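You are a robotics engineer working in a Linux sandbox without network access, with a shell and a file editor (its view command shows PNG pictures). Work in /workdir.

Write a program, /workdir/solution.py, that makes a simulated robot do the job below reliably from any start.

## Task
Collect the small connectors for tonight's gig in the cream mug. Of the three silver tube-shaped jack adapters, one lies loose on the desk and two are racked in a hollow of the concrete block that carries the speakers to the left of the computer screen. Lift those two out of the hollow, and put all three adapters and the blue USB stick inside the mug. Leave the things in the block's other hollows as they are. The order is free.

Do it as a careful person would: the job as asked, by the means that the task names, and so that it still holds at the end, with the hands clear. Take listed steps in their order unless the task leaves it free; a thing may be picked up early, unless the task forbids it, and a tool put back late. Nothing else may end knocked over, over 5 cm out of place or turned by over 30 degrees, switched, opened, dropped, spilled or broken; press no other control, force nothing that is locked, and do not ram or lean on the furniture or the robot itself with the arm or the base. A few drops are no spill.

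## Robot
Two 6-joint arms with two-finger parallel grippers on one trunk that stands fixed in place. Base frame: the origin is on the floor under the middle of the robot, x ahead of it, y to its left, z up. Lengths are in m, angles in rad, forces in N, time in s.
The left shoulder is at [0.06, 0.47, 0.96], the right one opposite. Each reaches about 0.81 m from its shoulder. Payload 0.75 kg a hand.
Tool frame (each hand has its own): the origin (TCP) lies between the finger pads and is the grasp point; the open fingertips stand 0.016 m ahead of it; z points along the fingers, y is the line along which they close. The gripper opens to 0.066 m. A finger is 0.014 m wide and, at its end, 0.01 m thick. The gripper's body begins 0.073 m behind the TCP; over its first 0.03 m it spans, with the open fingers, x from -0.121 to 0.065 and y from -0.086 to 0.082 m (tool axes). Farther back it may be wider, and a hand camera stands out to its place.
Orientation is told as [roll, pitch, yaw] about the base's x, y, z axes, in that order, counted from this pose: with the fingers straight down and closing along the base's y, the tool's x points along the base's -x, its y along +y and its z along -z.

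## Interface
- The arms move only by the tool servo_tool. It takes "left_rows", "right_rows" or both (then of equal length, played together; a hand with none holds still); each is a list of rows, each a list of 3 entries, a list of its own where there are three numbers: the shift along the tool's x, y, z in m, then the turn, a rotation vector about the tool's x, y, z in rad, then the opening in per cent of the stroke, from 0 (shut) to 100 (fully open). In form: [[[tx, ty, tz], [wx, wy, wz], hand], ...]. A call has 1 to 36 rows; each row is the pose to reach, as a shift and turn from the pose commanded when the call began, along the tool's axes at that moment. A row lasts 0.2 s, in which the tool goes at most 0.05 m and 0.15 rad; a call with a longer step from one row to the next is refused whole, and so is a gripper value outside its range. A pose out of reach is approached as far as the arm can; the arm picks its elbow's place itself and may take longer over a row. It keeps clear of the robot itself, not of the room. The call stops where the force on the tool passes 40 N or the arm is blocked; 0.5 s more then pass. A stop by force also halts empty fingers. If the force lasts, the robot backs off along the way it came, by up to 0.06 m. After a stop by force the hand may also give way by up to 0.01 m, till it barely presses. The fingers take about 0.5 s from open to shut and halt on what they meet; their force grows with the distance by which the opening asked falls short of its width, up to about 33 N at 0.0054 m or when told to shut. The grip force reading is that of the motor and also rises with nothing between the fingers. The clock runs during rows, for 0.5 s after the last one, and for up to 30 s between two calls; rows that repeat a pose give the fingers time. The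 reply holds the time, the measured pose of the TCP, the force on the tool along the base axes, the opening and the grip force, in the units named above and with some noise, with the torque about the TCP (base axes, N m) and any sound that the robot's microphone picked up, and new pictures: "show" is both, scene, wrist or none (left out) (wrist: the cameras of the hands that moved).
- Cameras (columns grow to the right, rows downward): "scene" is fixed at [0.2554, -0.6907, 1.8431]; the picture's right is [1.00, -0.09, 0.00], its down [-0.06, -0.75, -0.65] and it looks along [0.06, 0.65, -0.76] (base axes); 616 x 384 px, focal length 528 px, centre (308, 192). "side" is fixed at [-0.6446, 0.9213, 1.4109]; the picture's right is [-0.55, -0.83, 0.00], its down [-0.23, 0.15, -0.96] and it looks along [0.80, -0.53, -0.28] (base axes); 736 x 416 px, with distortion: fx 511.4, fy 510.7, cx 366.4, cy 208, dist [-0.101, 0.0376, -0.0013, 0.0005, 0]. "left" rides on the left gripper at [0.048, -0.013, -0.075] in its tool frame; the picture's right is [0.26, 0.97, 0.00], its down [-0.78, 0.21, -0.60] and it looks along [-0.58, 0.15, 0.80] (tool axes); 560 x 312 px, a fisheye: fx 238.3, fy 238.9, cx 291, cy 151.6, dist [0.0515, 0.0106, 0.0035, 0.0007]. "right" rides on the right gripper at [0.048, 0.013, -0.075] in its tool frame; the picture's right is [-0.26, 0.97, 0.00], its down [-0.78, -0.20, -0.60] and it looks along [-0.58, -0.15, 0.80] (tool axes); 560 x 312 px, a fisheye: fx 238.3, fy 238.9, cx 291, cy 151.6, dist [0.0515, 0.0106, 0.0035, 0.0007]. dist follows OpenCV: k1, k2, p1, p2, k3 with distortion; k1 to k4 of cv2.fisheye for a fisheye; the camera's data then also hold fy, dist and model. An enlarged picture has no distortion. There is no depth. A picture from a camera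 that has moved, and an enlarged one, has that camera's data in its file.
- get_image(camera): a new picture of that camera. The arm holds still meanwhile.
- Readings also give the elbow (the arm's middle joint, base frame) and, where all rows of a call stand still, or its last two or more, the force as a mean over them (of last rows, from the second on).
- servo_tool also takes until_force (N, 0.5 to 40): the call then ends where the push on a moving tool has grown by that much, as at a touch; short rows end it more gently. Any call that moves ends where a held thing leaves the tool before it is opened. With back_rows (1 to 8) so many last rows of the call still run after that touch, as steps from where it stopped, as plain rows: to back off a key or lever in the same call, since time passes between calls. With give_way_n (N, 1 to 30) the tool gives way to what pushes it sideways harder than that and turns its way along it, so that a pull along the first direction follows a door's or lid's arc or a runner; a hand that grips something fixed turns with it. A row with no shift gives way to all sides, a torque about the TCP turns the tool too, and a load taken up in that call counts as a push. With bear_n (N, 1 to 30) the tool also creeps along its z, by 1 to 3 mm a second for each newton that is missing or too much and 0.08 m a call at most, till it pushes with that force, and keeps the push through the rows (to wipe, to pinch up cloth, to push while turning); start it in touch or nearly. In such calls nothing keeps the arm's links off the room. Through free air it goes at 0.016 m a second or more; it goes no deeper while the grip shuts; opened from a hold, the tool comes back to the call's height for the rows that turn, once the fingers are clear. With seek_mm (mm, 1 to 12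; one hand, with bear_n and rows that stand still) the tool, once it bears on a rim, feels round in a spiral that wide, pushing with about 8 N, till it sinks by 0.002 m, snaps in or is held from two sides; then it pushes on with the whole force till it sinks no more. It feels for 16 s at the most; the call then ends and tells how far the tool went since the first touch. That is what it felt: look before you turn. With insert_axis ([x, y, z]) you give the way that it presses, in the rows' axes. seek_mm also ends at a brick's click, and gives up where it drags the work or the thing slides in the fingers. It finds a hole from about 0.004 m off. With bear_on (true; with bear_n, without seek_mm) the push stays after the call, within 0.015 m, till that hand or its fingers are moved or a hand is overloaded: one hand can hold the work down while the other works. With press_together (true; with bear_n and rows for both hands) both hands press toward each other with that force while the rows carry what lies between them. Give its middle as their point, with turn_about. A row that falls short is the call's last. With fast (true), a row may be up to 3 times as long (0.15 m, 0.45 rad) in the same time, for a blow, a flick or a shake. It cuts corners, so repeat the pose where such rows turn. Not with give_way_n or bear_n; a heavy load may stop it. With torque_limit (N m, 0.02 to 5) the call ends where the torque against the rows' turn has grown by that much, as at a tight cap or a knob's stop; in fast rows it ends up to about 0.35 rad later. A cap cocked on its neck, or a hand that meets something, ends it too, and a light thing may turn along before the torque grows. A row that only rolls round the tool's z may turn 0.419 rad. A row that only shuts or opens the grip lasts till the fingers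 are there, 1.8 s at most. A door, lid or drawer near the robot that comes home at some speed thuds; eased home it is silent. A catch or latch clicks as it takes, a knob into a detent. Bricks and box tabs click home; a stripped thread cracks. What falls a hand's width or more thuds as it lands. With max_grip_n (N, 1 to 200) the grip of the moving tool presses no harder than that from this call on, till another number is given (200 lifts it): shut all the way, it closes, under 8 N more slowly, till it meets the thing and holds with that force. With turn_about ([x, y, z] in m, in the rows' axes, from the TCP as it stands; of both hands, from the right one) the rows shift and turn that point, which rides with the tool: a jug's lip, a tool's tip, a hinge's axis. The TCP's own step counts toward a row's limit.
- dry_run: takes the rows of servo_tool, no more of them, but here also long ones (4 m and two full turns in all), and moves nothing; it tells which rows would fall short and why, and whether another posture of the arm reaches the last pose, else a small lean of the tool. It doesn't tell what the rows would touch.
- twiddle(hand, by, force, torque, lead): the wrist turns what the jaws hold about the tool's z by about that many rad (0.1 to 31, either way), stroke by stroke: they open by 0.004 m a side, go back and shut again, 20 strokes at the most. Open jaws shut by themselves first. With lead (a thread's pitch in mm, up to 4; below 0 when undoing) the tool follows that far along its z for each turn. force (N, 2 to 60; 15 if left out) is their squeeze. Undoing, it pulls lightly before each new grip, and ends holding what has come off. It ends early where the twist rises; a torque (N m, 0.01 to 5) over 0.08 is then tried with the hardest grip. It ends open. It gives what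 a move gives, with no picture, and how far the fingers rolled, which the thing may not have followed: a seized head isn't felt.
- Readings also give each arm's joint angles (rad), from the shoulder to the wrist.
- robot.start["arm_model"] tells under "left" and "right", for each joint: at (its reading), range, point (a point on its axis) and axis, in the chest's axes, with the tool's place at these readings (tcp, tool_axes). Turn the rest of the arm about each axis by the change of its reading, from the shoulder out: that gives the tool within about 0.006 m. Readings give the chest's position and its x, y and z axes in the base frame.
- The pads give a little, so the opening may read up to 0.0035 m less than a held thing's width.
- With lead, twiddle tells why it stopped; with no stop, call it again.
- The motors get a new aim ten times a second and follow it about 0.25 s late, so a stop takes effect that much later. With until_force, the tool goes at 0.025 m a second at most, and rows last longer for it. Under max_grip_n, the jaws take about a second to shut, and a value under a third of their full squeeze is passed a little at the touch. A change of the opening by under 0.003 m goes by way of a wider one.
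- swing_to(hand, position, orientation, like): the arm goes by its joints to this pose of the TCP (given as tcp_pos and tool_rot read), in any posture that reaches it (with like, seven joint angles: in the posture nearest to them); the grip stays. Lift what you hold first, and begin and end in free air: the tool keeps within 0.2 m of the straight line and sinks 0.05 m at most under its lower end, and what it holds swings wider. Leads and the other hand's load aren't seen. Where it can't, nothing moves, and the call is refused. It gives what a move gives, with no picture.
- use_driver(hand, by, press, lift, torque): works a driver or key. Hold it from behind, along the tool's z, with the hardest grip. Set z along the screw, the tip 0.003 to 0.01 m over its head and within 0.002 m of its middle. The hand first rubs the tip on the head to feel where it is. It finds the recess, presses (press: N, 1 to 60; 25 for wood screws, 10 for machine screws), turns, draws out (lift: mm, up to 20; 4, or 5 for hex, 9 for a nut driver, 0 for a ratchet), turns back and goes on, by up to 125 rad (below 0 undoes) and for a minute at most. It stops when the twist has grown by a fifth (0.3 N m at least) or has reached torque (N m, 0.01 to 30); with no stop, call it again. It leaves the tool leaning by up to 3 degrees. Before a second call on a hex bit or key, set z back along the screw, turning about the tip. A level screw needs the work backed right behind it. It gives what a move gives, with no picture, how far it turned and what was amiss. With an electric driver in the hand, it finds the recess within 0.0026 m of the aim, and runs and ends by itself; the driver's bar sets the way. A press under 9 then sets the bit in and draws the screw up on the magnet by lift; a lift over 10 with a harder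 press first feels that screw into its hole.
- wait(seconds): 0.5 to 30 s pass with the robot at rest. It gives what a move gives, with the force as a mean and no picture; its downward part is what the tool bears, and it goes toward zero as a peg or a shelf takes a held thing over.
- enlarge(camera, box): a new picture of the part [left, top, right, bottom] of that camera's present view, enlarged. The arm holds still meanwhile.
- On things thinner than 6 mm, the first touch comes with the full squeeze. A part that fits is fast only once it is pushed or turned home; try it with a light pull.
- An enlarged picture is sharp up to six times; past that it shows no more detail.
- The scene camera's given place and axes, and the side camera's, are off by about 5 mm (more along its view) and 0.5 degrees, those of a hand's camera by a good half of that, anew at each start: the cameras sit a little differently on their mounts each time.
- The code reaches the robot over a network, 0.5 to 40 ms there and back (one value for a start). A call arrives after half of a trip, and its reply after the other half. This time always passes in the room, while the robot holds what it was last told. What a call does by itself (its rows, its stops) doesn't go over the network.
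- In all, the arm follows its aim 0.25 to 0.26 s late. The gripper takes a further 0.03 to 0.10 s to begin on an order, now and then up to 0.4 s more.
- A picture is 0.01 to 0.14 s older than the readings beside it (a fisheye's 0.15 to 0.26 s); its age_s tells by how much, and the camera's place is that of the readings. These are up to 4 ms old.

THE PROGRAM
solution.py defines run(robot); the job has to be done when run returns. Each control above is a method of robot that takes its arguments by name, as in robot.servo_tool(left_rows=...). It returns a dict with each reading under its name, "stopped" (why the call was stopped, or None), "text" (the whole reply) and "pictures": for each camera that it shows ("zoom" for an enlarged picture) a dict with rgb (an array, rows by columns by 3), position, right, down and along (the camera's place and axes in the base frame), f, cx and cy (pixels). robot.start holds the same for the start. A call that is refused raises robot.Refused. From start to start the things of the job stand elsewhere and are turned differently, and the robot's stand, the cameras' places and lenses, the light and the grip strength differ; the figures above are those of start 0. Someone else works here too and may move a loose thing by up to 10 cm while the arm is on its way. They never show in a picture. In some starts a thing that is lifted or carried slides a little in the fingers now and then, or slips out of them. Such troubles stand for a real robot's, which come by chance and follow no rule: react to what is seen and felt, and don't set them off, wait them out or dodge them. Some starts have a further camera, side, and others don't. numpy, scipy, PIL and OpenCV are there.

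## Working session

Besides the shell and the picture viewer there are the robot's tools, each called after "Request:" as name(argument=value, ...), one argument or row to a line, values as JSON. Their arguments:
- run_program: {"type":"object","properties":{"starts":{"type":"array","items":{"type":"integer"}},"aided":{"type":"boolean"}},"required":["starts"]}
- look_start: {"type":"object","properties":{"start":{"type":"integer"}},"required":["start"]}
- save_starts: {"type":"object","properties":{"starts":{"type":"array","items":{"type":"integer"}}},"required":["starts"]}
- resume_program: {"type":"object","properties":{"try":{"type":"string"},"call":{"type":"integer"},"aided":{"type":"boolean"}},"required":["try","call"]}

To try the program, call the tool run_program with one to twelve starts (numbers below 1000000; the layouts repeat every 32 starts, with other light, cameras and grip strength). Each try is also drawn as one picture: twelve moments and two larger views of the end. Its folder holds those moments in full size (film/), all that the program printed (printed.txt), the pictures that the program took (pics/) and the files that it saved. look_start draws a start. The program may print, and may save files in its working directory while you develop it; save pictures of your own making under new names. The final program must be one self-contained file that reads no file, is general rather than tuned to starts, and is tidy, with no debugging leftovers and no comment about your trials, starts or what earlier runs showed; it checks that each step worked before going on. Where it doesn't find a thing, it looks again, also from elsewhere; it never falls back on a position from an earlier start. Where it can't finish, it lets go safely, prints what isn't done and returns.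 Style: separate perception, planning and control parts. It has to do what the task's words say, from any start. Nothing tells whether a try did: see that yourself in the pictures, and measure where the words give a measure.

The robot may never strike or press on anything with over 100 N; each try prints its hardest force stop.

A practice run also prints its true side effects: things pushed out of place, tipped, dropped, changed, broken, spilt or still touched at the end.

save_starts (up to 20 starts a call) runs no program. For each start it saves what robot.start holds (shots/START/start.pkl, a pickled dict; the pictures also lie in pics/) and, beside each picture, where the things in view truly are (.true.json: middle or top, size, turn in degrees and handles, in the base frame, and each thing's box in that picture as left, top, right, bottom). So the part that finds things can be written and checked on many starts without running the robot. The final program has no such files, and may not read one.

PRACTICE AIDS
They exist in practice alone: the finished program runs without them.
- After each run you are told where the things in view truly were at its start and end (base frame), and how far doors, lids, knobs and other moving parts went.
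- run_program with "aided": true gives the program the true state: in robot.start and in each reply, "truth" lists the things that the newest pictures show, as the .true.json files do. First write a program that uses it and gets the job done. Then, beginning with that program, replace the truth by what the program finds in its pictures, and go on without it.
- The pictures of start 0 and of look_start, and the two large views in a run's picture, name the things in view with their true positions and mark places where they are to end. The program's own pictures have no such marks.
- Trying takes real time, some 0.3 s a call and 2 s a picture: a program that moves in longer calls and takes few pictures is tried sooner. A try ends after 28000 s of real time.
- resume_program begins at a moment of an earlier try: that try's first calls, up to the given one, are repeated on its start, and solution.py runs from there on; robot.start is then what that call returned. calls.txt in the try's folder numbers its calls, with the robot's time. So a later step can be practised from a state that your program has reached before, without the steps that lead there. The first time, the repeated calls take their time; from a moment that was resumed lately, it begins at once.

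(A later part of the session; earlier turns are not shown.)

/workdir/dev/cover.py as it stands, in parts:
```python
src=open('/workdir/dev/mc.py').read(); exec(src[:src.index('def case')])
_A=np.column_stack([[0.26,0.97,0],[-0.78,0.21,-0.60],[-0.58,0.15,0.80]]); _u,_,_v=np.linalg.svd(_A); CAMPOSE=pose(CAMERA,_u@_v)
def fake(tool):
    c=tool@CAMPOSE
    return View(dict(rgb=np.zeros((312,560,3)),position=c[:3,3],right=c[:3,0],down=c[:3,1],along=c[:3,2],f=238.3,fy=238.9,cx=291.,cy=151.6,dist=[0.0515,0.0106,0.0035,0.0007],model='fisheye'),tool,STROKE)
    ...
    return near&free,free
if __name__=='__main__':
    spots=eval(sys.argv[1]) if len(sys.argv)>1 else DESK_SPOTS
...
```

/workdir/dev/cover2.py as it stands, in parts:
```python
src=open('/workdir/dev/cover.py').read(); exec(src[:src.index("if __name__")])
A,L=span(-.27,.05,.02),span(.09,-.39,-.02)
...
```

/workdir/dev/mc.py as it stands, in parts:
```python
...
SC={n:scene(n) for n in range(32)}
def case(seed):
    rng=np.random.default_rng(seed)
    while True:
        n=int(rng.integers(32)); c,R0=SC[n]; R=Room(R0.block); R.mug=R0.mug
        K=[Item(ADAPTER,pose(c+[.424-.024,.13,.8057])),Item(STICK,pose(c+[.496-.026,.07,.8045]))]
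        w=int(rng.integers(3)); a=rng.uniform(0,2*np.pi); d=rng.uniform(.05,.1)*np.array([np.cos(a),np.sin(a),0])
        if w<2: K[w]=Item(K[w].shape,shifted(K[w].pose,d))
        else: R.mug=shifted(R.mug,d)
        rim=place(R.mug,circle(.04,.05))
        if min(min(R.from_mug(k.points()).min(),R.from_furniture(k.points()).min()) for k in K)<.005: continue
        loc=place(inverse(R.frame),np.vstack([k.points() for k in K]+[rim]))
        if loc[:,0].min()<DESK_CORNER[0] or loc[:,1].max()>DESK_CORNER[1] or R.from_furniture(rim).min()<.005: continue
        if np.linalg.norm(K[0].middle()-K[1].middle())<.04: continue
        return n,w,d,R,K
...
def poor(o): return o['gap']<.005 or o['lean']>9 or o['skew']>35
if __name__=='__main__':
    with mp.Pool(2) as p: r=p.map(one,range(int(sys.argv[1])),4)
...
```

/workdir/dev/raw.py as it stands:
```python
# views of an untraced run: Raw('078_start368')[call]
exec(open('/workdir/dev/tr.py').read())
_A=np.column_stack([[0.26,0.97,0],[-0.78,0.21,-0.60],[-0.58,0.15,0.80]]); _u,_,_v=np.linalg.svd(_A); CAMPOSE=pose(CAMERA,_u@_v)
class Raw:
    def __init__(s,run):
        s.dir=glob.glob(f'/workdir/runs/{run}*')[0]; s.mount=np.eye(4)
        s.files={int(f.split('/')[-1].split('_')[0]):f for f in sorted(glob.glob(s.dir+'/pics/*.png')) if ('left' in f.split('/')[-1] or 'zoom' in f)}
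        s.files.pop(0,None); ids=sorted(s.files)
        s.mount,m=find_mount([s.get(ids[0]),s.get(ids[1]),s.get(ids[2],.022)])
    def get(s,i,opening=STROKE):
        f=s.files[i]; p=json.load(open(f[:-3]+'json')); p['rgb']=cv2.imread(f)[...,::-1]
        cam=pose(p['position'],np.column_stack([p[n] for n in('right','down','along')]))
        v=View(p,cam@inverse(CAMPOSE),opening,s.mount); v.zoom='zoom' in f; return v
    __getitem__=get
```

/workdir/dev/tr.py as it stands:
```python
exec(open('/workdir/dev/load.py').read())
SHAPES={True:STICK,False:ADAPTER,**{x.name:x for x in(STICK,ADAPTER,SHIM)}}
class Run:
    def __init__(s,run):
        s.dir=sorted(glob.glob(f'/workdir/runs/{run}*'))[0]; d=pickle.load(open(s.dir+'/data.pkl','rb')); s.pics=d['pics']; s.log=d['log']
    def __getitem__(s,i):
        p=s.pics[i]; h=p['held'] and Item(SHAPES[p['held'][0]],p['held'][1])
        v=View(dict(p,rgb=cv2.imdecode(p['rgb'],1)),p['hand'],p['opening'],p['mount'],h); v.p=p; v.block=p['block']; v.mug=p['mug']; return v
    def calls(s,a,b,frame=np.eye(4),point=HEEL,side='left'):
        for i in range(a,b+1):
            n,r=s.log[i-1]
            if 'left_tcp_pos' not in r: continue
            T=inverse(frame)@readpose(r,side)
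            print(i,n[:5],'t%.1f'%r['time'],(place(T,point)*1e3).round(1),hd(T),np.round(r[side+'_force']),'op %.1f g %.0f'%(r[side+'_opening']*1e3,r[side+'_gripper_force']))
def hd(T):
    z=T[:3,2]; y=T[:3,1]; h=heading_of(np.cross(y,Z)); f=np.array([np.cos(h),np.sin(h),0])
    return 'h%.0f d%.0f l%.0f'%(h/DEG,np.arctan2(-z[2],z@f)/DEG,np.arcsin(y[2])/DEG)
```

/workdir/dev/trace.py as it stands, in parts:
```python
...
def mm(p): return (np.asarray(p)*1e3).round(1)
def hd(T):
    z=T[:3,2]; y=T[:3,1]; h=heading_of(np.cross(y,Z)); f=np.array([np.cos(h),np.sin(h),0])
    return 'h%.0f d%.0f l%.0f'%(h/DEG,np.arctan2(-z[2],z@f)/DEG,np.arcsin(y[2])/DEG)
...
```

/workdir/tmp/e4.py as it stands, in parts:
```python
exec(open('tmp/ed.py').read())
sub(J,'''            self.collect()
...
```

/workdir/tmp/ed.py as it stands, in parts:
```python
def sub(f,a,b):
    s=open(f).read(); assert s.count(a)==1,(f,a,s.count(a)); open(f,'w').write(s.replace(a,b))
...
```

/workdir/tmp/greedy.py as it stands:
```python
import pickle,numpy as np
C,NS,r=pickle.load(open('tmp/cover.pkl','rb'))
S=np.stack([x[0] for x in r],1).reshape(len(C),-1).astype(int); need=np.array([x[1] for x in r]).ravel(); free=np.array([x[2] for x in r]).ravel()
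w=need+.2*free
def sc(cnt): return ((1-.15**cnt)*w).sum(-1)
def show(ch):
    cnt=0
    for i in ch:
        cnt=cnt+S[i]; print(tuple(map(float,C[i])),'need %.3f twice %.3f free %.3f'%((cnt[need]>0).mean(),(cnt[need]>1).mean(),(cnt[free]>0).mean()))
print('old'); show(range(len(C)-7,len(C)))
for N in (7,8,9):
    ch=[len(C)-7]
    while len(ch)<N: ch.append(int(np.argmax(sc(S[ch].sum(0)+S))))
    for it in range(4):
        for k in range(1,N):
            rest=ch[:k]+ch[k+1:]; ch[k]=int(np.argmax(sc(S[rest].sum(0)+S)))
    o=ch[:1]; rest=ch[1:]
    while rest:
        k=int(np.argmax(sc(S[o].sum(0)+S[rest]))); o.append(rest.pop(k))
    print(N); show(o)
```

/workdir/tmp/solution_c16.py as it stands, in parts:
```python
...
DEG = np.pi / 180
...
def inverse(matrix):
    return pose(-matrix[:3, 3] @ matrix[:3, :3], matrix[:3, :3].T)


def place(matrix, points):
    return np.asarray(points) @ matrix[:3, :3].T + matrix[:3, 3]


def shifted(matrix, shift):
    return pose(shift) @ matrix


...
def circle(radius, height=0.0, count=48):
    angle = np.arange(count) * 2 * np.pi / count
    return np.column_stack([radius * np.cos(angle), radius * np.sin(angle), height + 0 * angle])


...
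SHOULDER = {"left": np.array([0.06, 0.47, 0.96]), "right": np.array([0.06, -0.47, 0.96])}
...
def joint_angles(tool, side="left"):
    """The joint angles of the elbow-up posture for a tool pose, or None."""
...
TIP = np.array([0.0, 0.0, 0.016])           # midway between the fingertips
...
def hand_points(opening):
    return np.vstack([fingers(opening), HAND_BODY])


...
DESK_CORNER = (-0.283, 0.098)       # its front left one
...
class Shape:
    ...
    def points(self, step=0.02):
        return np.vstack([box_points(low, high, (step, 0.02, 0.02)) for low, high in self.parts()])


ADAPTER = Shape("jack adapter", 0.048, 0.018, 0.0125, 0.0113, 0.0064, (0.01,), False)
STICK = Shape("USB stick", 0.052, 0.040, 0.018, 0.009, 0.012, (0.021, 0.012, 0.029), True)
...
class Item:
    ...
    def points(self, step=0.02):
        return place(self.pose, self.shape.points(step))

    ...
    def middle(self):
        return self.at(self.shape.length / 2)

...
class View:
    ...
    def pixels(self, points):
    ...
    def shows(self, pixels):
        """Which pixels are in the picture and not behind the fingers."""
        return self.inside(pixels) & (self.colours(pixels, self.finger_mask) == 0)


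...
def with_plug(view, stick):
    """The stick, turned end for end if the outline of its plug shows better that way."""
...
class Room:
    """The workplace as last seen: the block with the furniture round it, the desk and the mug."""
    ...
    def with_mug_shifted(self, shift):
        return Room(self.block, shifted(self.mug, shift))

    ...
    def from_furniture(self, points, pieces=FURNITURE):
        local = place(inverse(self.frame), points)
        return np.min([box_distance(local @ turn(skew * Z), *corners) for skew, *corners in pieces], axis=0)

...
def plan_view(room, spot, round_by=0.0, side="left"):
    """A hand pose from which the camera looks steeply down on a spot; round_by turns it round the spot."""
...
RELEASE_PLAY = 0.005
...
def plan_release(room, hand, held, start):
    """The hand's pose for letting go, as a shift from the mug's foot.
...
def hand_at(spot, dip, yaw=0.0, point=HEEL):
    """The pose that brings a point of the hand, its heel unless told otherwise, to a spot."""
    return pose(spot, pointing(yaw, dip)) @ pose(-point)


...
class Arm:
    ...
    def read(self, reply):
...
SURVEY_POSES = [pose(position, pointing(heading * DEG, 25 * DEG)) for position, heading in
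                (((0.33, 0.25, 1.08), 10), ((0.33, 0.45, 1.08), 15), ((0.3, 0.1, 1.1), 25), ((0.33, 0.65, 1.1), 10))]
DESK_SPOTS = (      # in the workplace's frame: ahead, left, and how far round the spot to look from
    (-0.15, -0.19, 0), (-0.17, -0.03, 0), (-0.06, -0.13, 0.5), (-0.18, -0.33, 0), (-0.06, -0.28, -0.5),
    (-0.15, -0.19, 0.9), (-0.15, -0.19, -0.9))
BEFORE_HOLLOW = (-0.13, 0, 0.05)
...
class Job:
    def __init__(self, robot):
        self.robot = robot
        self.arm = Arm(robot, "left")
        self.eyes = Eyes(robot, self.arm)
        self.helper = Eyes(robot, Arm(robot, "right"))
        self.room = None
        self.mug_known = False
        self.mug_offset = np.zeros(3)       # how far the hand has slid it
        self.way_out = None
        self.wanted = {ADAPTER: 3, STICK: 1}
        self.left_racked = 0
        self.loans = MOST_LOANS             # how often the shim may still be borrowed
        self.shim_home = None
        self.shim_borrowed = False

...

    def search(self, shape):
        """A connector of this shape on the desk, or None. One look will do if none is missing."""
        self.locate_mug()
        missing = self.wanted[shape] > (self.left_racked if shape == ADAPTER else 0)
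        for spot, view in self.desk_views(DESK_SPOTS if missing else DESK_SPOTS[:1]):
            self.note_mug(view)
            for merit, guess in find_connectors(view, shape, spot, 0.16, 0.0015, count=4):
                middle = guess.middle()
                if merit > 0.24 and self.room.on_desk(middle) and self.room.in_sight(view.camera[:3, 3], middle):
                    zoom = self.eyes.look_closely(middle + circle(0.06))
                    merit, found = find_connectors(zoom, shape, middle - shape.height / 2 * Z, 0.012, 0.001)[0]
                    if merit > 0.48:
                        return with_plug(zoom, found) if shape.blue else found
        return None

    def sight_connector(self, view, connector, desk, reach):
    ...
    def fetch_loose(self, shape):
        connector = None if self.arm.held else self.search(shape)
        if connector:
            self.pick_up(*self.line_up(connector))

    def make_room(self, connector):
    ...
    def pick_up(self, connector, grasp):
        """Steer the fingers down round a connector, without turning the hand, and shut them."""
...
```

```bash
cd /workdir && cat tmp/ed.py && cat > tmp/e.py <<'E'
exec(open('tmp/ed.py').read())
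sub(J,'''    (-0.15, -0.19, 0), (-0.17, -0.03, 0), (-0.06, -0.13, 0.5), (-0.18, -0.33, 0), (-0.06, -0.28, -0.5),
    (-0.15, -0.19, 0.9), (-0.15, -0.19, -0.9))''','''    (-0.15, -0.19, 0), (-0.14, -0.09, 0), (-0.26, -0.15, 0), (-0.06, -0.21, -1), (-0.22, -0.33, 1),
    (-0.26, -0.03, -0.5), (-0.1, -0.15, 1))''')
sub(J,'''        self.left_racked = 0
        self.loans''','''        self.left_racked = 0
        self.tried = []                     # where on the desk the hand has gone for a connector
        self.loans''')
sub(J,'''    def search(self, shape):
        """A connector of this shape on the desk, or None. One look will do if none is missing."""
''','''    def sightings(self, shape):
        """Yields the connectors of this shape on the desk, view after view. One look will do if none is missing."""
''')
sub(J,'''                        return with_plug(zoom, found) if shape.blue else found
        return None
''','''                        yield with_plug(zoom, found) if shape.blue else found

    def search(self, shape):
        """A connector of this shape on the desk, or None. One that was tried twice may be a false sighting and waits."""
        def tries(connector):
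            return sum(np.linalg.norm(connector.middle() - spot) < 0.025 for spot in self.tried)

        doubtful = []
        for connector in self.sightings(shape):
            if tries(connector) < 2:
                return connector
            doubtful.append(connector)
        return min(doubtful, key=tries, default=None)
''')
sub(J,'''        if connector:
            self.pick_up(''','''        if connector:
            self.tried.append(connector.middle())
            self.pick_up(''')
E
python tmp/e.py; awk 'length>120' src/*.py
cat > tmp/mugcov.py <<'E'
src=open('/workdir/dev/cover.py').read(); exec(src[:src.index("if __name__")])
OLD=((-0.15, -0.19, 0), (-0.17, -0.03, 0), (-0.06, -0.13, 0.5), (-0.18, -0.33, 0), (-0.06, -0.28, -0.5),(-0.15, -0.19, 0.9), (-0.15, -0.19, -0.9))
rng=np.random.default_rng(0)
for name,spots in(('old',OLD),('new',DESK_SPOTS)):
    res=[]
    for n in range(32):
        c,R=SC[n]; R=Room(R.block); V=[]
        for s in spots:
            spot=R.spot(*s[:2]); t=plan_view(R,spot,s[2]); V.append((spot,t is not None and fake(t)))
            if name=='new' and n in(0,8,16,20): print(n,s,t is not None and (t[:3,3].round(2),hd(t),joint_angles(t).round(2)))
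        for a in np.arange(0,360,15)*DEG:
            for d in(.05,.1):
                m=shifted(SC[n][1].mug,d*np.array([np.cos(a),np.sin(a),0])); rim=place(m,circle(.037,.095))
                loc=place(inverse(R.frame),rim)
                if loc[:,0].min()<DESK_CORNER[0] or R.from_furniture(place(m,circle(.04,.02))).min()<0: continue
                sh=[v.shows(v.pixels(rim)).mean()*(np.abs(m[:2,3]-s[:2]).max()<.19) if v else 0 for s,v in V]
                res.append((max(sh)>.35,max(sh)>.6,sum(x>.35 for x in sh)>1))
    print(name,np.mean(res,0))
E
python tmp/mugcov.py
```

```text
def sub(f,a,b):
    s=open(f).read(); assert s.count(a)==1,(f,a,s.count(a)); open(f,'w').write(s.replace(a,b))
J='src/60_job.py'; P='src/40_planning.py'; C='src/50_control.py'; D='src/30_desk.py'; G='src/10_geometry.py'; B='src/25_block.py'; V='src/20_camera.py'; T='dev/trace.py'
import re
S='src/35_shim.py'
def resub(f,a,b):
    s=open(f).read(); s2,n=re.subn(a,lambda m:b,s,flags=re.S); assert n==1,(a,n); open(f,'w').write(s2)
        """A connector of this shape on the desk, or None. One that was tried twice may be a false sighting and waits."""
old [0.9917 0.9446 0.9253]
0 (-0.15, -0.19, 0) (array([0.42, 0.07, 0.96]), 'h-48 d90 l0', array([ 0.84,  0.67,  0.92, -0.  ,  1.56,  0.  ]))
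0 (-0.14, -0.09, 0) (array([0.42, 0.17, 0.96]), 'h-39 d90 l0', array([ 0.69,  0.42,  1.34, -0.  ,  1.39,  0.  ]))
0 (-0.26, -0.15, 0) (array([0.31, 0.12, 0.96]), 'h-55 d90 l0', array([ 0.96,  0.29,  1.54, -0.  ,  1.32,  0.  ]))
0 (-0.06, -0.21, -1) (array([0.47, 0.1 , 1.  ]), 'h-55 d80 l0', array([ 0.72,  0.64,  0.82,  0.04,  1.52, -0.25]))
0 (-0.22, -0.33, 1) (array([ 0.26, -0.05,  0.99]), 'h-19 d70 l0', array([ 1.31,  0.58,  1.  , -0.29,  1.37,  1.  ]))
0 (-0.26, -0.03, -0.5) (array([0.31, 0.24, 0.96]), 'h-72 d90 l0', array([ 0.74,  0.  ,  1.92,  0.  ,  1.22, -0.52]))
0 (-0.1, -0.15, 1) (array([0.46, 0.1 , 0.96]), 'h16 d90 l0', array([ 0.75,  0.76,  0.75, -0.  ,  1.63,  1.03]))
8 (-0.15, -0.19, 0) (array([0.4 , 0.05, 0.95]), 'h-51 d80 l0', array([ 0.9 ,  0.56,  1.12, -0.  ,  1.28,  0.  ]))
8 (-0.14, -0.09, 0) (array([0.42, 0.12, 0.96]), 'h-43 d90 l0', array([ 0.76,  0.54,  1.14, -0.  ,  1.47,  0.  ]))
8 (-0.26, -0.15, 0) (array([0.31, 0.07, 0.96]), 'h-58 d90 l0', array([ 1.02,  0.43,  1.32, -0.  ,  1.39,  0.  ]))
8 (-0.06, -0.21, -1) (array([0.48, 0.09, 0.99]), 'h-73 d70 l0', array([ 0.66,  0.57,  1.01,  0.21,  1.28, -0.66]))
8 (-0.22, -0.33, 1) (array([ 0.27, -0.07,  0.99]), 'h-36 d70 l0', array([ 1.27,  0.62,  0.92, -0.21,  1.32,  0.66]))
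8 (-0.26, -0.03, -0.5) (array([0.31, 0.19, 0.96]), 'h-78 d90 l0', array([ 0.84,  0.12,  1.78,  0.  ,  1.25, -0.52]))
8 (-0.1, -0.15, 1) (array([0.44, 0.04, 0.95]), 'h12 d80 l0', array([ 0.91,  0.79,  0.73, -0.16,  1.55,  1.12]))
16 (-0.15, -0.19, 0) (array([0.51, 0.41, 0.96]), 'h-7 d90 l0', array([ 0.13,  0.36,  1.43, -0.  ,  1.35,  0.  ]))
16 (-0.14, -0.09, 0) (array([0.52, 0.51, 0.96]), 'h5 d90 l0', array([-0.09,  0.39,  1.38, -0.  ,  1.37,  0.  ]))
16 (-0.26, -0.15, 0) (array([0.4 , 0.45, 0.96]), 'h-3 d90 l0', array([ 0.05,  0.  ,  1.92, -0.  ,  1.21,  0.  ]))
16 (-0.06, -0.21, -1) (array([0.58, 0.45, 1.  ]), 'h-65 d80 l0', array([-0.03,  0.56,  0.94,  0.16,  1.57, -1.16]))
16 (-0.22, -0.33, 1) (array([0.44, 0.26, 0.96]), 'h31 d90 l0', array([ 0.5 ,  0.3 ,  1.52, -0.  ,  1.32,  1.03]))
16 (-0.26, -0.03, -0.5) (array([0.4 , 0.57, 0.96]), 'h-13 d90 l0', array([-0.3 ,  0.05,  1.87,  0.  ,  1.23, -0.52]))
16 (-0.1, -0.15, 1) (array([0.57, 0.44, 0.96]), 'h55 d90 l0', array([ 0.06,  0.57,  1.09, -0.  ,  1.49,  1.03]))
20 (-0.15, -0.19, 0) (array([0.54, 0.18, 0.95]), 'h-31 d80 l0', array([ 0.54,  0.63,  1.01, -0.  ,  1.33,  0.  ]))
20 (-0.14, -0.09, 0) (array([0.57, 0.27, 0.96]), 'h-21 d90 l0', array([ 0.38,  0.77,  0.73, -0.  ,  1.64,  0.  ]))
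20 (-0.26, -0.15, 0) (array([0.45, 0.21, 0.96]), 'h-33 d90 l0', array([ 0.58,  0.42,  1.34, -0.  ,  1.39,  0.  ]))
20 (-0.06, -0.21, -1) (array([0.61, 0.23, 0.99]), 'h-56 d70 l0', array([ 0.36,  0.72,  0.76,  0.2 ,  1.38, -0.62]))
20 (-0.22, -0.33, 1) (array([0.4 , 0.02, 0.99]), 'h-3 d70 l0', array([ 1.02,  0.62,  0.92, -0.29,  1.4 ,  0.99]))
20 (-0.26, -0.03, -0.5) (array([0.46, 0.33, 0.96]), 'h-49 d90 l0', array([ 0.33,  0.24,  1.6 ,  0.  ,  1.3 , -0.52]))
20 (-0.1, -0.15, 1) (array([0.53, 0.17, 0.99]), 'h17 d70 l0', array([ 0.67,  0.6 ,  0.97, -0.29,  1.38,  1.  ]))
new [0.9926 0.9594 0.8386]
```

```bash
cd /workdir && python - <<'E'
exec(open('tmp/ed.py').read())
sub(J,'"""A connector of this shape on the desk, or None. One that was tried twice may be a false sighting and waits."""','"""A connector of this shape on the desk, or None. What was tried twice may be a false sighting, and waits."""')
E
awk 'length>120' src/*.py; ./mk.sh dev/trace.py; cat mk.sh; cat >> tmp/greedy.py <<'E'
ix=lambda t:[i for i,c in enumerate(C) if np.allclose(c,t)][0]
base=[ix(t) for t in((-0.15, -0.19, 0), (-0.14, -0.09, 0), (-0.26, -0.15, 0), (-0.06, -0.21, -1),(-0.26, -0.03, -0.5), (-0.1, -0.15, 1))]
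s=sc(S[base].sum(0)+S)
for i in np.argsort(-s)[:10]:
    cnt=S[base].sum(0)+S[i]; print(tuple(map(float,C[i])),round(s[i]),'need %.3f twice %.3f free %.3f'%((cnt[need]>0).mean(),(cnt[need]>1).mean(),(cnt[free]>0).mean()))
E
python tmp/greedy.py | tail -10
```

```text
#!/bin/sh
# mk.sh [dev files...]: build solution.py
cd /workdir; cat src/*.py "$@" > solution.py; python3 -c "import solution" && rm -rf __pycache__
(-0.22, -0.33, 1.0) 2171 need 0.993 twice 0.940 free 0.889
(-0.26, -0.33, 1.0) 2170 need 0.994 twice 0.932 free 0.890
(-0.26, -0.33, 0.5) 2166 need 0.992 twice 0.931 free 0.886
(-0.22, -0.33, 0.5) 2166 need 0.993 twice 0.935 free 0.882
(-0.26, -0.27, 0.0) 2157 need 0.991 twice 0.940 free 0.871
(-0.18, -0.33, 1.0) 2153 need 0.994 twice 0.942 free 0.858
(-0.18, -0.33, 0.5) 2151 need 0.993 twice 0.938 free 0.860
(-0.14, -0.27, -1.0) 2150 need 0.996 twice 0.938 free 0.848
(-0.26, -0.27, 0.5) 2147 need 0.992 twice 0.938 free 0.855
(-0.18, -0.27, -1.0) 2146 need 0.996 twice 0.931 free 0.848
```

Request:
resume_program(
  try="078_start368",
  call=143,
  aided=true,
)

```text
start 368: the program ran to its end; ended at 876 s after 239 calls; force stops 0; side effects: none; picture: runs/079_start368/film.png
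truly, at the start (base frame, m): jack adapter middle [0.692, 0.633, 1.0], turned -58.0 degrees; mug middle [0.477, 0.374, 0.847], turned -111.0 degrees; jack adapter middle [0.714, 0.6, 1.0], turned -60.0 degrees; jack adapter middle [0.524, 0.48, 0.806], turned -90.0 degrees; usb stick middle [0.596, 0.42, 0.804], turned -90.0 degrees; synth c 3 key middle [0.454, -0.523, 0.834], turned to -0.0 degrees (shut 0.0, open 3.0); synth d 3 key middle [0.455, -0.546, 0.834], turned to -0.0 degrees (shut 0.0, open 3.0); synth e 3 key middle [0.454, -0.569, 0.834], turned to -0.0 degrees (shut 0.0, open 3.0); synth c sharp 3 key middle [0.492, -0.533, 0.841], turned to -0.0 degrees (shut 0.0, open 3.0); synth f 3 key middle [0.453, -0.588, 0.834], turned to -0.0 degrees (shut 0.0, open 3.0); synth d sharp 3 key middle [0.492, -0.559, 0.841], turned to -0.0 degrees (shut 0.0, open 3.0); synth g 3 key middle [0.454, -0.611, 0.834], turned to -0.0 degrees (shut 0.0, open 3.0); synth f sharp 3 key middle [0.492, -0.597, 0.841], turned to -0.0 degrees (shut 0.0, open 3.0); synth a 3 key middle [0.454, -0.633, 0.834], turned to -0.0 degrees (shut 0.0, open 3.0); wrist rest middle [0.496, -0.433, 0.812], turned -90.0 degrees; synth g sharp 3 key middle [0.492, -0.622, 0.841], turned to -0.0 degrees (shut 0.0, open 3.0)
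truly, at the end (base frame, m): jack adapter middle [0.488, 0.398, 0.813], turned -136.0 degrees; mug middle [0.477, 0.374, 0.847], turned -111.0 degrees; jack adapter middle [0.472, 0.378, 0.812], turned -118.0 degrees; jack adapter middle [0.486, 0.381, 0.813], turned -132.0 degrees; usb stick middle [0.477, 0.409, 0.831], turned -135.0 degrees; ctrl key middle [0.49, 0.061, 0.807], slid to -0.0 (shut 0.0, open 0.002); piano f 2 key middle [0.441, 0.231, 0.73], turned to -0.0 degrees (shut 0.0, open 3.0); piano e 2 key middle [0.442, 0.254, 0.73], turned to -0.0 degrees (shut 0.0, open 3.0); piano g 2 key middle [0.442, 0.208, 0.73], turned to -0.0 degrees (shut 0.0, open 3.0); piano d 2 key middle [0.443, 0.278, 0.731], turned to -0.0 degrees (shut 0.0, open 3.0); piano a 2 key middle [0.442, 0.183, 0.73], turned to -0.0 degrees (shut 0.0, open 3.0); piano c 2 key middle [0.442, 0.302, 0.73], turned to -0.0 degrees (shut 0.0, open 3.0); fn key middle [0.489, 0.037, 0.807], slid to -0.0 (shut 0.0, open 0.002); piano b 2 key middle [0.441, 0.16, 0.73], turned to -0.0 degrees (shut 0.0, open 3.0); shift key middle [0.508, 0.051, 0.809], slid to -0.0 (shut 0.0, open 0.002); piano c 3 key middle [0.442, 0.137, 0.73], turned to -0.0 degrees (shut 0.0, open 3.0)
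truly, parts that move: synth c 3 key turns from 0 (shut) to 3 (open) degrees: -0 at the start, -0 to -0 on the way, -0 at the end; synth d 3 key turns from 0 (shut) to 3 (open) degrees: -0 at the start, -0 to -0 on the way, -0 at the end; synth e 3 key turns from 0 (shut) to 3 (open) degrees: -0 at the start, -0 to -0 on the way, -0 at the end; synth c sharp 3 key turns from 0 (shut) to 3 (open) degrees: -0 at the start, -0 to -0 on the way, -0 at the end; synth f 3 key turns from 0 (shut) to 3 (open) degrees: -0 at the start, -0 to -0 on the way, -0 at the end; synth d sharp 3 key turns from 0 (shut) to 3 (open) degrees: -0 at the start, -0 to -0 on the way, -0 at the end; synth g 3 key turns from 0 (shut) to 3 (open) degrees: -0 at the start, -0 to -0 on the way, -0 at the end; synth f sharp 3 key turns from 0 (shut) to 3 (open) degrees: -0 at the start, -0 to -0 on the way, -0 at the end
Setback: the jack adapter is not where it was
A jack adapter is in the mug.
A USB stick is in the mug.
Not seen to go into the mug: 2 x jack adapter.
calls 239 pics 90 cpu 206
```

```bash
cd /workdir; cut -c1-210 runs/079_start368/trace.txt | grep -v "follow\|find_mug" | head -120
```

```text
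3 calibrate
9   find_mount p2 (array([-0. , -1. , -1. ,  0.2,  0.1,  0.2]), np.float64(0.96)) 1.5s
9 locate_block
12   find_block p3 (array([670.1, 637.1, 990.7,   2.8,  -3.6,  30.6]), np.float64(0.93)) 11.6s
18   with_handle p5 -111 0.0s
18 fetch_racked
18 look_into_hollow
30   find_barrel_faces p12 0.32[116.8 -14.3   5.9] 0.27[99.8 -4.4  6.5] 0.25[113.7 -21.8   5.9] j[487 397 813] y-144 t90 m[477 374 847] y-111 t0 j[476 382 813] y-130 t90 j[524 480 806] y-90 t90 u[596 420 804] y
30 fetch_loose jack adapter
30 search jack adapter
34   find_connectors p13 0.79[517.2 478.  806.7] h0 0.30[688.2 500.5 806.7] h-90 3.8s
35   find_connectors p14 0.64[516.2 479.  806.7] h0 1.8s
35   plan_desk_grasp p14 h150 d125 l0 tip [11.  -0.6 -1.6] op 39 gap 13 2.7s
37   find_again p15 0.58[524.3 466.7 806.7] h0 0.9s
41   find_again p16 0.59[525.7 471.6 806.7] h0 0.8s
43   find_again p17 0.00[533.4 482.1 806.7] h-25 0.7s
43 EXC in fetch_loose Setback('the jack adapter is not where it was')
44 fetch_loose jack adapter
44 search jack adapter
47   find_connectors p18 0.34[685.2 499.  809.9] h-90 0.30[476.7 496.  809.9] h0 3.5s
48   find_connectors p19  1.8s
49   find_connectors p20 0.31[467.7 495.  809.9] h0 1.9s
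52   find_connectors p21 0.58[676.7 606.8 808.4] h20 0.36[687.2 567.8 808.4] h90 0.18[688.7 516.8 808.4] h-90 0.17[657.2 651.8 808.4] h100 3.7s
53   find_connectors p22 0.22[687.2 576.8 808.4] h60 1.7s
56   find_connectors p23 0.77[459.4 492.9 808.4] h10 0.25[382.9 491.4 808.4] h-60 3.7s
57   find_connectors p24 0.59[457.4 492.9 808.4] h10 1.7s
57   plan_desk_grasp p24 h165 d115 l0 tip [11.2 -0.3 -2.7] op 34 gap 23 0.4s
60   find_again p25 0.57[457.7 491.1 808.4] h6 0.9s
63   find_again p26 0.56[460.5 492.5 808.4] h7 0.7s
65   find_again p27 0.57[464.  492.5 808.4] h9 0.6s
74   touch_down p27 798.3 F [-22.   0.  19.]
75   find_again p28 0.49[468.5 494.6 804. ] h9 0.6s
77   grip p28 op 12.0 held [-10.8  -0.    7.9 175.2  -0.1  39.6] j[487 397 813] y-144 t90 m[477 374 847] y-111 t0 j[476 382 813] y-130 t90 j[469 489 806] y-100 t92 u[596 420 804] y-90 t90
77 deliver
78   plan_release p28 h139 d90 l0 mid [ 3.7 -3.2 63.7] 2.2s
80   sight_mug p29 mug [480.8 392.1 806. ] held mid [  4.6  -6.5 148.9] j[487 397 813] y-144 t90 m[477 374 847] y-111 t0 j[476 382 813] y-130 t90 j[487 384 954] y-131 t117 u[596 420 804] y-90 t90
82   sight_mug p30 mug [482.  392.1 806.3] held mid [  2.5  -3.5 119.8] j[487 397 813] y-144 t90 m[477 374 847] y-111 t0 j[476 382 813] y-130 t90 j[486 387 925] y-131 t117 u[596 420 804] y-90 t90
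85 SOUND ['heard: thud']
87 fetch_loose jack adapter
87 search jack adapter
90   find_connectors p31 0.39[686.7 496.  808.8] h-90 3.6s
91   find_connectors p32  1.7s
94   find_connectors p33 0.58[676.7 606.8 808.3] h20 0.45[690.2 561.8 808.3] h-70 0.17[654.2 650.3 808.3] h120 3.3s
95   find_connectors p34 0.19[687.2 565.8 808.3] h-70 1.7s
98   find_connectors p35 0.25[375.4 501.9 808.3] h120 3.8s
101   find_connectors p36 0.23[698.1 531.5 805.7] h110 3.7s
104   find_connectors p37 0.26[454.4 351.1 810.8] h160 0.20[532.4 438.1 810.8] h-160 3.6s
107   find_connectors p38 0.27[373.8 593.2 805.9] h-170 0.25[582.3 615.7 805.9] h-90 0.24[387.3 417.7 805.9] h0 0.17[387.3 719.2 805.9] h-80 3.6s
108   find_connectors p39  1.7s
111   find_connectors p40 0.27[593.7 617.9 805.9] h-90 0.24[694.2 590.9 805.9] h60 3.4s
112   find_connectors p41 0.20[591.7 620.9 805.9] h-80 1.6s
113   find_connectors p42  1.7s
113 fetch_loose USB stick
113 search USB stick
116   find_connectors p43 0.74[586.2 419.5 804.7] h0 3.6s
117   find_connectors p44 0.76[585.2 418.5 804.7] h0 1.7s
117   plan_desk_grasp p44 h-165 d85 l4 tip [11.9 -0.2 -1.8] op 40 gap 14 2.5s
120   find_again p45 0.85[589.8 417.4 804.7] h1 0.8s
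123   find_again p46 0.88[593.3 419.5 804.7] h1 0.6s
125   find_again p47 0.92[594.7 420.2 804.7] h2 0.7s
134   touch_down p47 799.9 F [ 9. -0. 15.]
135   find_again p48 0.88[595.6 420.4 804.4] h4 0.6s
137   grip p48 op 17.2 held [ -12.2    0.1   14.9 -175.9    0.3    7.4] j[487 398 813] y-137 t90 m[477 374 847] y-111 t0 j[473 378 813] y-129 t90 j[485 382 812] y-133 t95 u[595 425 805] y-73 t91
137 deliver
139   plan_release p48 h-170 d70 l0 mid [ 2.5  0.3 71.9] 1.3s
141   sight_mug p49 mug [482.1 391.3 807.6] held mid [ 18.6   3.7 155.6] j[487 398 813] y-137 t90 m[477 374 847] y-111 t0 j[473 378 813] y-129 t90 j[485 382 812] y-133 t95 u[501 394 961] y-80 t76
143   sight_mug p50 mug [483.6 392.  806.1] held mid [  0.1  -0.1 119.2] j[487 398 813] y-137 t90 m[477 374 847] y-111 t0 j[473 378 813] y-129 t90 j[485 382 812] y-133 t95 u[484 392 924] y-80 t75
149 fetch_loose USB stick
149 search USB stick
152   find_connectors p51  3.7s
152 fetch_racked
152 look_into_hollow
164   find_barrel_faces p58 0.30[118.7 -15.8   6.9] 0.27[135.7  -0.6   6.1] 0.26[126.8  -8.3   6.8] j[488 398 813] y-136 t90 m[477 374 847] y-111 t0 j[472 378 812] y-118 t94 j[486 381 813] y-132 t91 u[477 409 8
164 fetch_loose jack adapter
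164 search jack adapter
168   find_connectors p59 0.23[689.4 493.1 808.3] h-90 3.8s
171   find_connectors p60 0.59[678.1 607.  808.3] h20 0.35[688.6 565.  808.3] h90 0.22[657.1 652.  808.3] h110 0.17[690.1 514.  808.3] h-90 3.3s
172   find_connectors p61 0.23[686.6 576.  808.3] h60 1.8s
175   find_connectors p62 0.25[375.1 503.7 808.3] h120 0.24[583.6 406.2 808.3] h-40 3.8s
178   find_connectors p63 0.19[697.8 530.  805.8] h110 3.6s
181   find_connectors p64 0.27[453.8 351.4 810.9] h160 0.26[531.8 438.4 810.9] h-160 0.17[392.3 282.4 810.9] h-90 3.5s
184   find_connectors p65 0.29[373.8 595.1 806. ] h-170 0.25[388.8 418.1 806. ] h0 0.24[409.8 692.6 806. ] h150 0.23[582.3 617.6 806. ] h-90 3.6s
187   find_connectors p66 0.20[693.9 577.5 806. ] h90 0.16[590.4 610.5 806. ] h70 3.7s
187 fetch_loose USB stick
187 search USB stick
190   find_connectors p67  3.6s
190 fetch_racked
190 look_into_hollow
203   find_barrel_faces p74 0.27[136.5  -1.1   6.4] 0.25[129.1  -8.7   6.5] 0.25[136.5   7.4   6.2] j[488 398 813] y-136 t90 m[477 374 847] y-111 t0 j[472 378 812] y-118 t94 j[486 381 813] y-132 t91 u[477 409 8
203 fetch_loose jack adapter
203 search jack adapter
207   find_connectors p75 0.32[687.6 497.3 808.2] h-90 3.6s
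208   find_connectors p76  1.7s
211   find_connectors p77 0.57[677.7 606.7 808.3] h20 0.47[689.7 561.7 808.3] h-70 0.21[658.2 651.7 808.3] h100 0.19[695.7 521.2 808.3] h-70 3.7s
212   find_connectors p78 0.17[686.7 566.7 808.3] h-70 1.7s
215   find_connectors p79 0.27[382.2 489.9 808.3] h-70 0.20[389.7 386.4 808.3] h30 3.7s
218   find_connectors p80 0.19[695.9 547.8 805.7] h-100 3.7s
221   find_connectors p81 0.29[531.5 438.1 810.8] h-160 0.27[453.5 349.6 810.8] h170 0.21[392.  280.6 810.8] h-90 3.6s
224   find_connectors p82 0.31[371.9 594.8 806. ] h-170 0.30[580.4 618.8 806. ] h90 0.25[386.9 419.3 806. ] h10 0.20[407.9 692.3 806. ] h150 3.7s
225   find_connectors p83  1.7s
228   find_connectors p84 0.38[693.6 587.7 806. ] h80 0.34[591.6 616.2 806. ] h80 3.7s
229   find_connectors p85  1.9s
230   find_connectors p86 0.21[591.6 621.2 806. ] h-80 1.9s
230 fetch_loose USB stick
230 search USB stick
233   find_connectors p87  3.8s
238   with_handle p89 -111 0.0s
```

```bash
cd /workdir; cat > tmp/lab.py <<'E'
def _collect(s):
    for shape in (ADAPTER,STICK):
        for c in s.sightings(shape): print(shape.name,mm(c.middle()),'at',mm(s.arm.tool[:3,3]),'F',np.round(SPY.rd['left_force']))
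Job.collect=_collect
Job.tidy_up=lambda s:None
E
./mk.sh dev/trace.py tmp/lab.py
```

```text
(no output)
```

Request:
run_program(
  starts=[8,24],
  aided=true,
)

```text
start 8: the program ran to its end; ended at 203 s after 73 calls; force stops 0; side effects: none; picture: runs/080_start8/film.png
truly, at the start (base frame, m): jack adapter middle [0.592, 0.233, 1.0], turned -58.0 degrees; mug middle [0.343, 0.056, 0.847], turned 88.0 degrees; jack adapter middle [0.614, 0.2, 1.0], turned -60.0 degrees; jack adapter middle [0.424, 0.08, 0.806], turned -90.0 degrees; usb stick middle [0.496, 0.02, 0.804], turned -90.0 degrees; space bar middle [0.387, -0.456, 0.807], slid to -0.0 (shut 0.0, open 0.002); n key middle [0.404, -0.472, 0.809], slid to -0.0 (shut 0.0, open 0.002); b key middle [0.405, -0.454, 0.809], slid to -0.0 (shut 0.0, open 0.002); m key middle [0.404, -0.491, 0.809], slid to -0.0 (shut 0.0, open 0.002); alt key middle [0.385, -0.525, 0.807], slid to -0.0 (shut 0.0, open 0.002); v key middle [0.405, -0.435, 0.809], slid to -0.0 (shut 0.0, open 0.002); comma key middle [0.404, -0.51, 0.809], slid to -0.0 (shut 0.0, open 0.002); c key middle [0.406, -0.417, 0.809], slid to -0.0 (shut 0.0, open 0.002); h key middle [0.423, -0.464, 0.81], slid to -0.0 (shut 0.0, open 0.002); j key middle [0.422, -0.482, 0.81], slid to -0.0 (shut 0.0, open 0.002); dot key middle [0.403, -0.528, 0.809], slid to -0.0 (shut 0.0, open 0.002)
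truly, at the end (base frame, m): jack adapter middle [0.592, 0.233, 1.0], turned -58.0 degrees; mug middle [0.343, 0.056, 0.847], turned 88.0 degrees; jack adapter middle [0.614, 0.2, 1.0], turned -60.0 degrees; jack adapter middle [0.424, 0.08, 0.806], turned -90.0 degrees; usb stick middle [0.496, 0.02, 0.804], turned -90.0 degrees; recorder power button middle [0.506, 0.264, 0.875], slid to -0.0 (shut 0.0, open 0.002); recorder new button middle [0.51, 0.246, 0.875], slid to -0.0 (shut 0.0, open 0.002); recorder check button middle [0.514, 0.228, 0.875], slid to -0.0 (shut 0.0, open 0.002); recorder play button middle [0.518, 0.21, 0.875], slid to -0.0 (shut 0.0, open 0.002); recorder record button middle [0.522, 0.192, 0.875], slid to -0.0 (shut 0.0, open 0.002); portable recorder middle [0.538, 0.233, 0.848], turned -78.0 degrees; pocket tuner middle [0.661, 0.126, 1.013], turned -59.0 degrees; menu key middle [0.384, -0.549, 0.807], slid to -0.0 (shut 0.0, open 0.002); ctrl key middle [0.384, -0.579, 0.807], slid to -0.0 (shut 0.0, open 0.002); alt key middle [0.385, -0.525, 0.807], slid to -0.0 (shut 0.0, open 0.002); left key middle [0.383, -0.611, 0.807], slid to -0.0 (shut 0.0, open 0.002)
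truly, parts that move: space bar slides from 0 (shut) to 2 (open) mm: -0 at the start, -0 to -0 on the way, -0 at the end; n key slides from 0 (shut) to 2 (open) mm: -0 at the start, -0 to -0 on the way, -0 at the end; b key slides from 0 (shut) to 2 (open) mm: -0 at the start, -0 to -0 on the way, -0 at the end; m key slides from 0 (shut) to 2 (open) mm: -0 at the start, -0 to -0 on the way, -0 at the end; alt key slides from 0 (shut) to 2 (open) mm: -0 at the start, -0 to -0 on the way, -0 at the end; v key slides from 0 (shut) to 2 (open) mm: -0 at the start, -0 to -0 on the way, -0 at the end; comma key slides from 0 (shut) to 2 (open) mm: -0 at the start, -0 to -0 on the way, -0 at the end; c key slides from 0 (shut) to 2 (open) mm: -0 at the start, -0 to -0 on the way, -0 at the end
jack adapter [422.1  80.5 813.5] at [399.9  34.3 957.1] F [ 2. -1. -2.]
jack adapter [426.3  84.3 813.1] at [427.6 111.9 964.7] F [-6.  7. -5.]
jack adapter [420.6  84.9 815.2] at [318.1 177.7 964.2] F [ 2. -1. -2.]
jack adapter [421.   78.4 811.9] at [435.9  42.9 958.7] F [ 11. -13.   4.]
USB stick [495.6  21.  810.8] at [399.4  34.9 957.8] F [-6.  8. -6.]
USB stick [495.3  25.3 812.1] at [428.3 110.7 962.2] F [ 0.  0. -1.]
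USB stick [489.   20.9 809.5] at [307.2  55.3 960.9] F [ 4. -4.  0.]
USB stick [495.2  27.6 813.7] at [482.9  79.  998.3] F [ 2. -2. -1.]
USB stick [499.1  19.1 811.2] at [269.1 -78.8 996.1] F [-6. 17. -9.]
USB stick [491.6  28.9 814. ] at [318.9 178.4 965.1] F [ 0. -2. -1.]
USB stick [496.   19.4 811.1] at [434.2  40.5 962.2] F [-14.  18.  -8.]
Not seen to go into the mug: 3 x jack adapter, 1 x USB stick.
calls 73 pics 31 cpu 90

start 24: the program ran to its end; ended at 226 s after 84 calls; force stops 0; side effects: none; picture: runs/080_start24/film.png
truly, at the start (base frame, m): jack adapter middle [0.592, 0.233, 1.0], turned -58.0 degrees; mug middle [0.375, -0.115, 0.847], turned -18.0 degrees; jack adapter middle [0.614, 0.2, 1.0], turned -60.0 degrees; jack adapter middle [0.424, 0.08, 0.806], turned -90.0 degrees; usb stick middle [0.496, 0.02, 0.804], turned -90.0 degrees; floor lamp switch middle [0.535, 0.88, 0.991], turned to 24.0 degrees (shut 0.0, open 24.0); ctrl key middle [0.39, -0.339, 0.807], slid to -0.0 (shut 0.0, open 0.002); fn key middle [0.389, -0.363, 0.807], slid to -0.0 (shut 0.0, open 0.002); shift key middle [0.408, -0.349, 0.809], slid to -0.0 (shut 0.0, open 0.002); caps key middle [0.426, -0.345, 0.81], slid to -0.0 (shut 0.0, open 0.002); alt key middle [0.389, -0.386, 0.807], slid to -0.0 (shut 0.0, open 0.002); z key middle [0.407, -0.379, 0.809], slid to -0.0 (shut 0.0, open 0.002); tab key middle [0.444, -0.343, 0.812], slid to -0.0 (shut 0.0, open 0.002); a key middle [0.425, -0.371, 0.81], slid to -0.0 (shut 0.0, open 0.002); x key middle [0.406, -0.398, 0.809], slid to -0.0 (shut 0.0, open 0.002); q key middle [0.444, -0.366, 0.812], slid to -0.0 (shut 0.0, open 0.002)
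truly, at the end (base frame, m): jack adapter middle [0.592, 0.233, 1.0], turned -58.0 degrees; mug middle [0.375, -0.115, 0.847], turned -18.0 degrees; jack adapter middle [0.614, 0.2, 1.0], turned -60.0 degrees; jack adapter middle [0.424, 0.08, 0.806], turned -90.0 degrees; usb stick middle [0.496, 0.02, 0.804], turned -90.0 degrees; recorder power button middle [0.506, 0.264, 0.875], slid to -0.0 (shut 0.0, open 0.002); recorder new button middle [0.51, 0.246, 0.875], slid to -0.0 (shut 0.0, open 0.002); recorder check button middle [0.514, 0.228, 0.875], slid to -0.0 (shut 0.0, open 0.002); recorder play button middle [0.518, 0.21, 0.875], slid to -0.0 (shut 0.0, open 0.002); recorder record button middle [0.522, 0.192, 0.875], slid to -0.0 (shut 0.0, open 0.002); portable recorder middle [0.538, 0.233, 0.848], turned -78.0 degrees; pocket tuner middle [0.661, 0.126, 1.013], turned -59.0 degrees; menu key middle [0.384, -0.549, 0.807], slid to -0.0 (shut 0.0, open 0.002); ctrl key middle [0.384, -0.579, 0.807], slid to -0.0 (shut 0.0, open 0.002); alt key middle [0.385, -0.525, 0.807], slid to -0.0 (shut 0.0, open 0.002); left key middle [0.383, -0.611, 0.807], slid to -0.0 (shut 0.0, open 0.002)
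truly, parts that move: floor lamp switch turns from 0 (shut) to 24 (open) degrees: 24 at the start, 24 to 24 on the way, 24 at the end; ctrl key slides from 0 (shut) to 2 (open) mm: -0 at the start, -0 to -0 on the way, -0 at the end; fn key slides from 0 (shut) to 2 (open) mm: -0 at the start, -0 to -0 on the way, -0 at the end; shift key slides from 0 (shut) to 2 (open) mm: -0 at the start, -0 to -0 on the way, -0 at the end; caps key slides from 0 (shut) to 2 (open) mm: -0 at the start, -0 to -0 on the way, -0 at the end; alt key slides from 0 (shut) to 2 (open) mm: -0 at the start, -0 to -0 on the way, -0 at the end; z key slides from 0 (shut) to 2 (open) mm: -0 at the start, -0 to -0 on the way, -0 at the end; tab key slides from 0 (shut) to 2 (open) mm: -0 at the start, -0 to -0 on the way, -0 at the end
jack adapter [426.1  84.5 805.3] at [403.6  48.9 952.1] F [-8. 10. -6.]
jack adapter [424.2  84.5 805.3] at [429.1 126.8 956.4] F [-9.  9. -6.]
jack adapter [422.   82.6 805.8] at [315.7 190.4 952.4] F [-1.  1. -4.]
jack adapter [424.9  86.2 804.2] at [441.2  43.1 950.2] F [-12.  16.  -7.]
USB stick [498.1  24.  803.1] at [404.4  46.8 951.9] F [  9. -11.   4.]
USB stick [496.2  24.  803.1] at [429.  125.6 952.4] F [ 5. -5. -0.]
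USB stick [491.9  24.6 803.1] at [311.7  67.9 954.2] F [  7. -11.   1.]
USB stick [496.1  24.3 803.7] at [487.1  93.6 991.4] F [ 14. -10.   5.]
USB stick [502.1  26.2 803.3] at [273.6 -69.3 988.5] F [-1.  4. -4.]
USB stick [491.5  26.1 804.9] at [315.6 192.2 954.6] F [ 0. -1. -1.]
USB stick [497.4  23.7 803.1] at [441.3  43.9 948.2] F [ 11. -14.   4.]
Not seen to go into the mug: 3 x jack adapter, 1 x USB stick.
calls 84 pics 36 cpu 98
```

```bash
cd /workdir && ./mk.sh && cat > tmp/mugreach.py <<'E'
src=open('/workdir/dev/mc.py').read(); exec(src[:src.index('def case')])
hold=Item(ADAPTER,inverse(hand_at((.01,0,-.005),18*DEG)))
hold2=Item(ADAPTER,inverse(hand_at((.01,0,-.0056),100*DEG,0,TIP)))
hold3=Item(STICK,inverse(hand_at((.021,0,-.0045),90*DEG,0,TIP)))
def one(n):
    c,R0=SC[n]; out=[]
    for a in np.arange(0,360,30):
        for d in (.06,.095):
            R=R0.with_mug_shifted(d*np.array([np.cos(a*DEG),np.sin(a*DEG),0]))
            rim=place(R.mug,circle(.04,.05)); loc=place(inverse(R.frame),rim)
            if loc[:,0].min()<DESK_CORNER[0] or R.from_furniture(rim).min()<.003: continue
            dist=np.linalg.norm((R.mug[:3,3]-SHOULDER['left'])[:2])
            ok=[]
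            for h in (hold,hold3):
                if dist<.62 and R.from_furniture(rim).min()>.06: ok.append(True); continue
                try: plan_release(R,np.vstack([hand_points(h.shape.width+RELEASE_PLAY),h.points()]),h,joint_angles(SURVEY_POSES[0])); ok.append(True)
                except Setback: ok.append(False)
            out.append((n,a,d,round(dist,3),round(R.from_furniture(rim).min(),3),ok))
    return out
if __name__=='__main__':
    with mp.Pool(2) as p: r=sum(p.map(one,range(32),1),[])
    bad=[x for x in r if not all(x[5])]; print(len(bad),len(r))
    for x in bad: print(*x)
    print('max ok',max(x[3] for x in r if all(x[5])))
E
time OMP_NUM_THREADS=1 python tmp/mugreach.py
```

```text
22 528
3 270 0.095 0.74 0.058 [True, False]
3 300 0.095 0.756 0.011 [False, False]
6 0 0.095 0.743 0.019 [True, False]
6 270 0.095 0.752 0.052 [False, False]
6 300 0.06 0.736 0.023 [True, False]
6 300 0.095 0.771 0.005 [False, False]
6 330 0.06 0.734 0.01 [True, False]
7 300 0.095 0.734 0.066 [True, False]
12 300 0.095 0.732 0.066 [True, False]
21 270 0.095 0.741 0.031 [True, False]
24 270 0.095 0.737 0.079 [True, False]
24 300 0.095 0.746 0.049 [True, False]
24 330 0.095 0.732 0.014 [True, False]
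25 0 0.06 0.731 0.015 [True, False]
25 240 0.095 0.734 0.078 [True, False]
25 270 0.06 0.741 0.069 [True, False]
25 270 0.095 0.77 0.061 [False, False]
25 300 0.06 0.752 0.039 [False, False]
25 300 0.095 0.787 0.022 [False, False]
25 330 0.06 0.748 0.017 [True, False]
28 270 0.095 0.736 0.063 [True, False]
28 300 0.095 0.751 0.016 [False, False]
max ok 0.726
real	4m51.121s
user	8m11.591s
sys	0m9.704s
```

```bash
cd /workdir && ./mk.sh && cp solution.py tmp/solution_c17.py && rm -rf tmp/src_c17 && cp -r src tmp/src_c17 && diff tmp/solution_c16.py solution.py
```

```text
1592,1593c1592,1593
<     (-0.15, -0.19, 0), (-0.17, -0.03, 0), (-0.06, -0.13, 0.5), (-0.18, -0.33, 0), (-0.06, -0.28, -0.5),
<     (-0.15, -0.19, 0.9), (-0.15, -0.19, -0.9))
---
>     (-0.15, -0.19, 0), (-0.14, -0.09, 0), (-0.26, -0.15, 0), (-0.06, -0.21, -1), (-0.22, -0.33, 1),
>     (-0.26, -0.03, -0.5), (-0.1, -0.15, 1))
1617a1618
>         self.tried = []                     # where on the desk the hand has gone for a connector
1991,1992c1992,1993
<     def search(self, shape):
<         """A connector of this shape on the desk, or None. One look will do if none is missing."""
---
>     def sightings(self, shape):
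>         """Yields the connectors of this shape on the desk, view after view. One look will do if none is missing."""
2003,2004c2004,2016
<                         return with_plug(zoom, found) if shape.blue else found
<         return None
---
>                         yield with_plug(zoom, found) if shape.blue else found
> 
>     def search(self, shape):
>         """A connector of this shape on the desk, or None. What was tried twice may be a false sighting, and waits."""
>         def tries(connector):
>             return sum(np.linalg.norm(connector.middle() - spot) < 0.025 for spot in self.tried)
> 
>         doubtful = []
>         for connector in self.sightings(shape):
>             if tries(connector) < 2:
>                 return connector
>             doubtful.append(connector)
>         return min(doubtful, key=tries, default=None)
2019a2032
>             self.tried.append(connector.middle())
```

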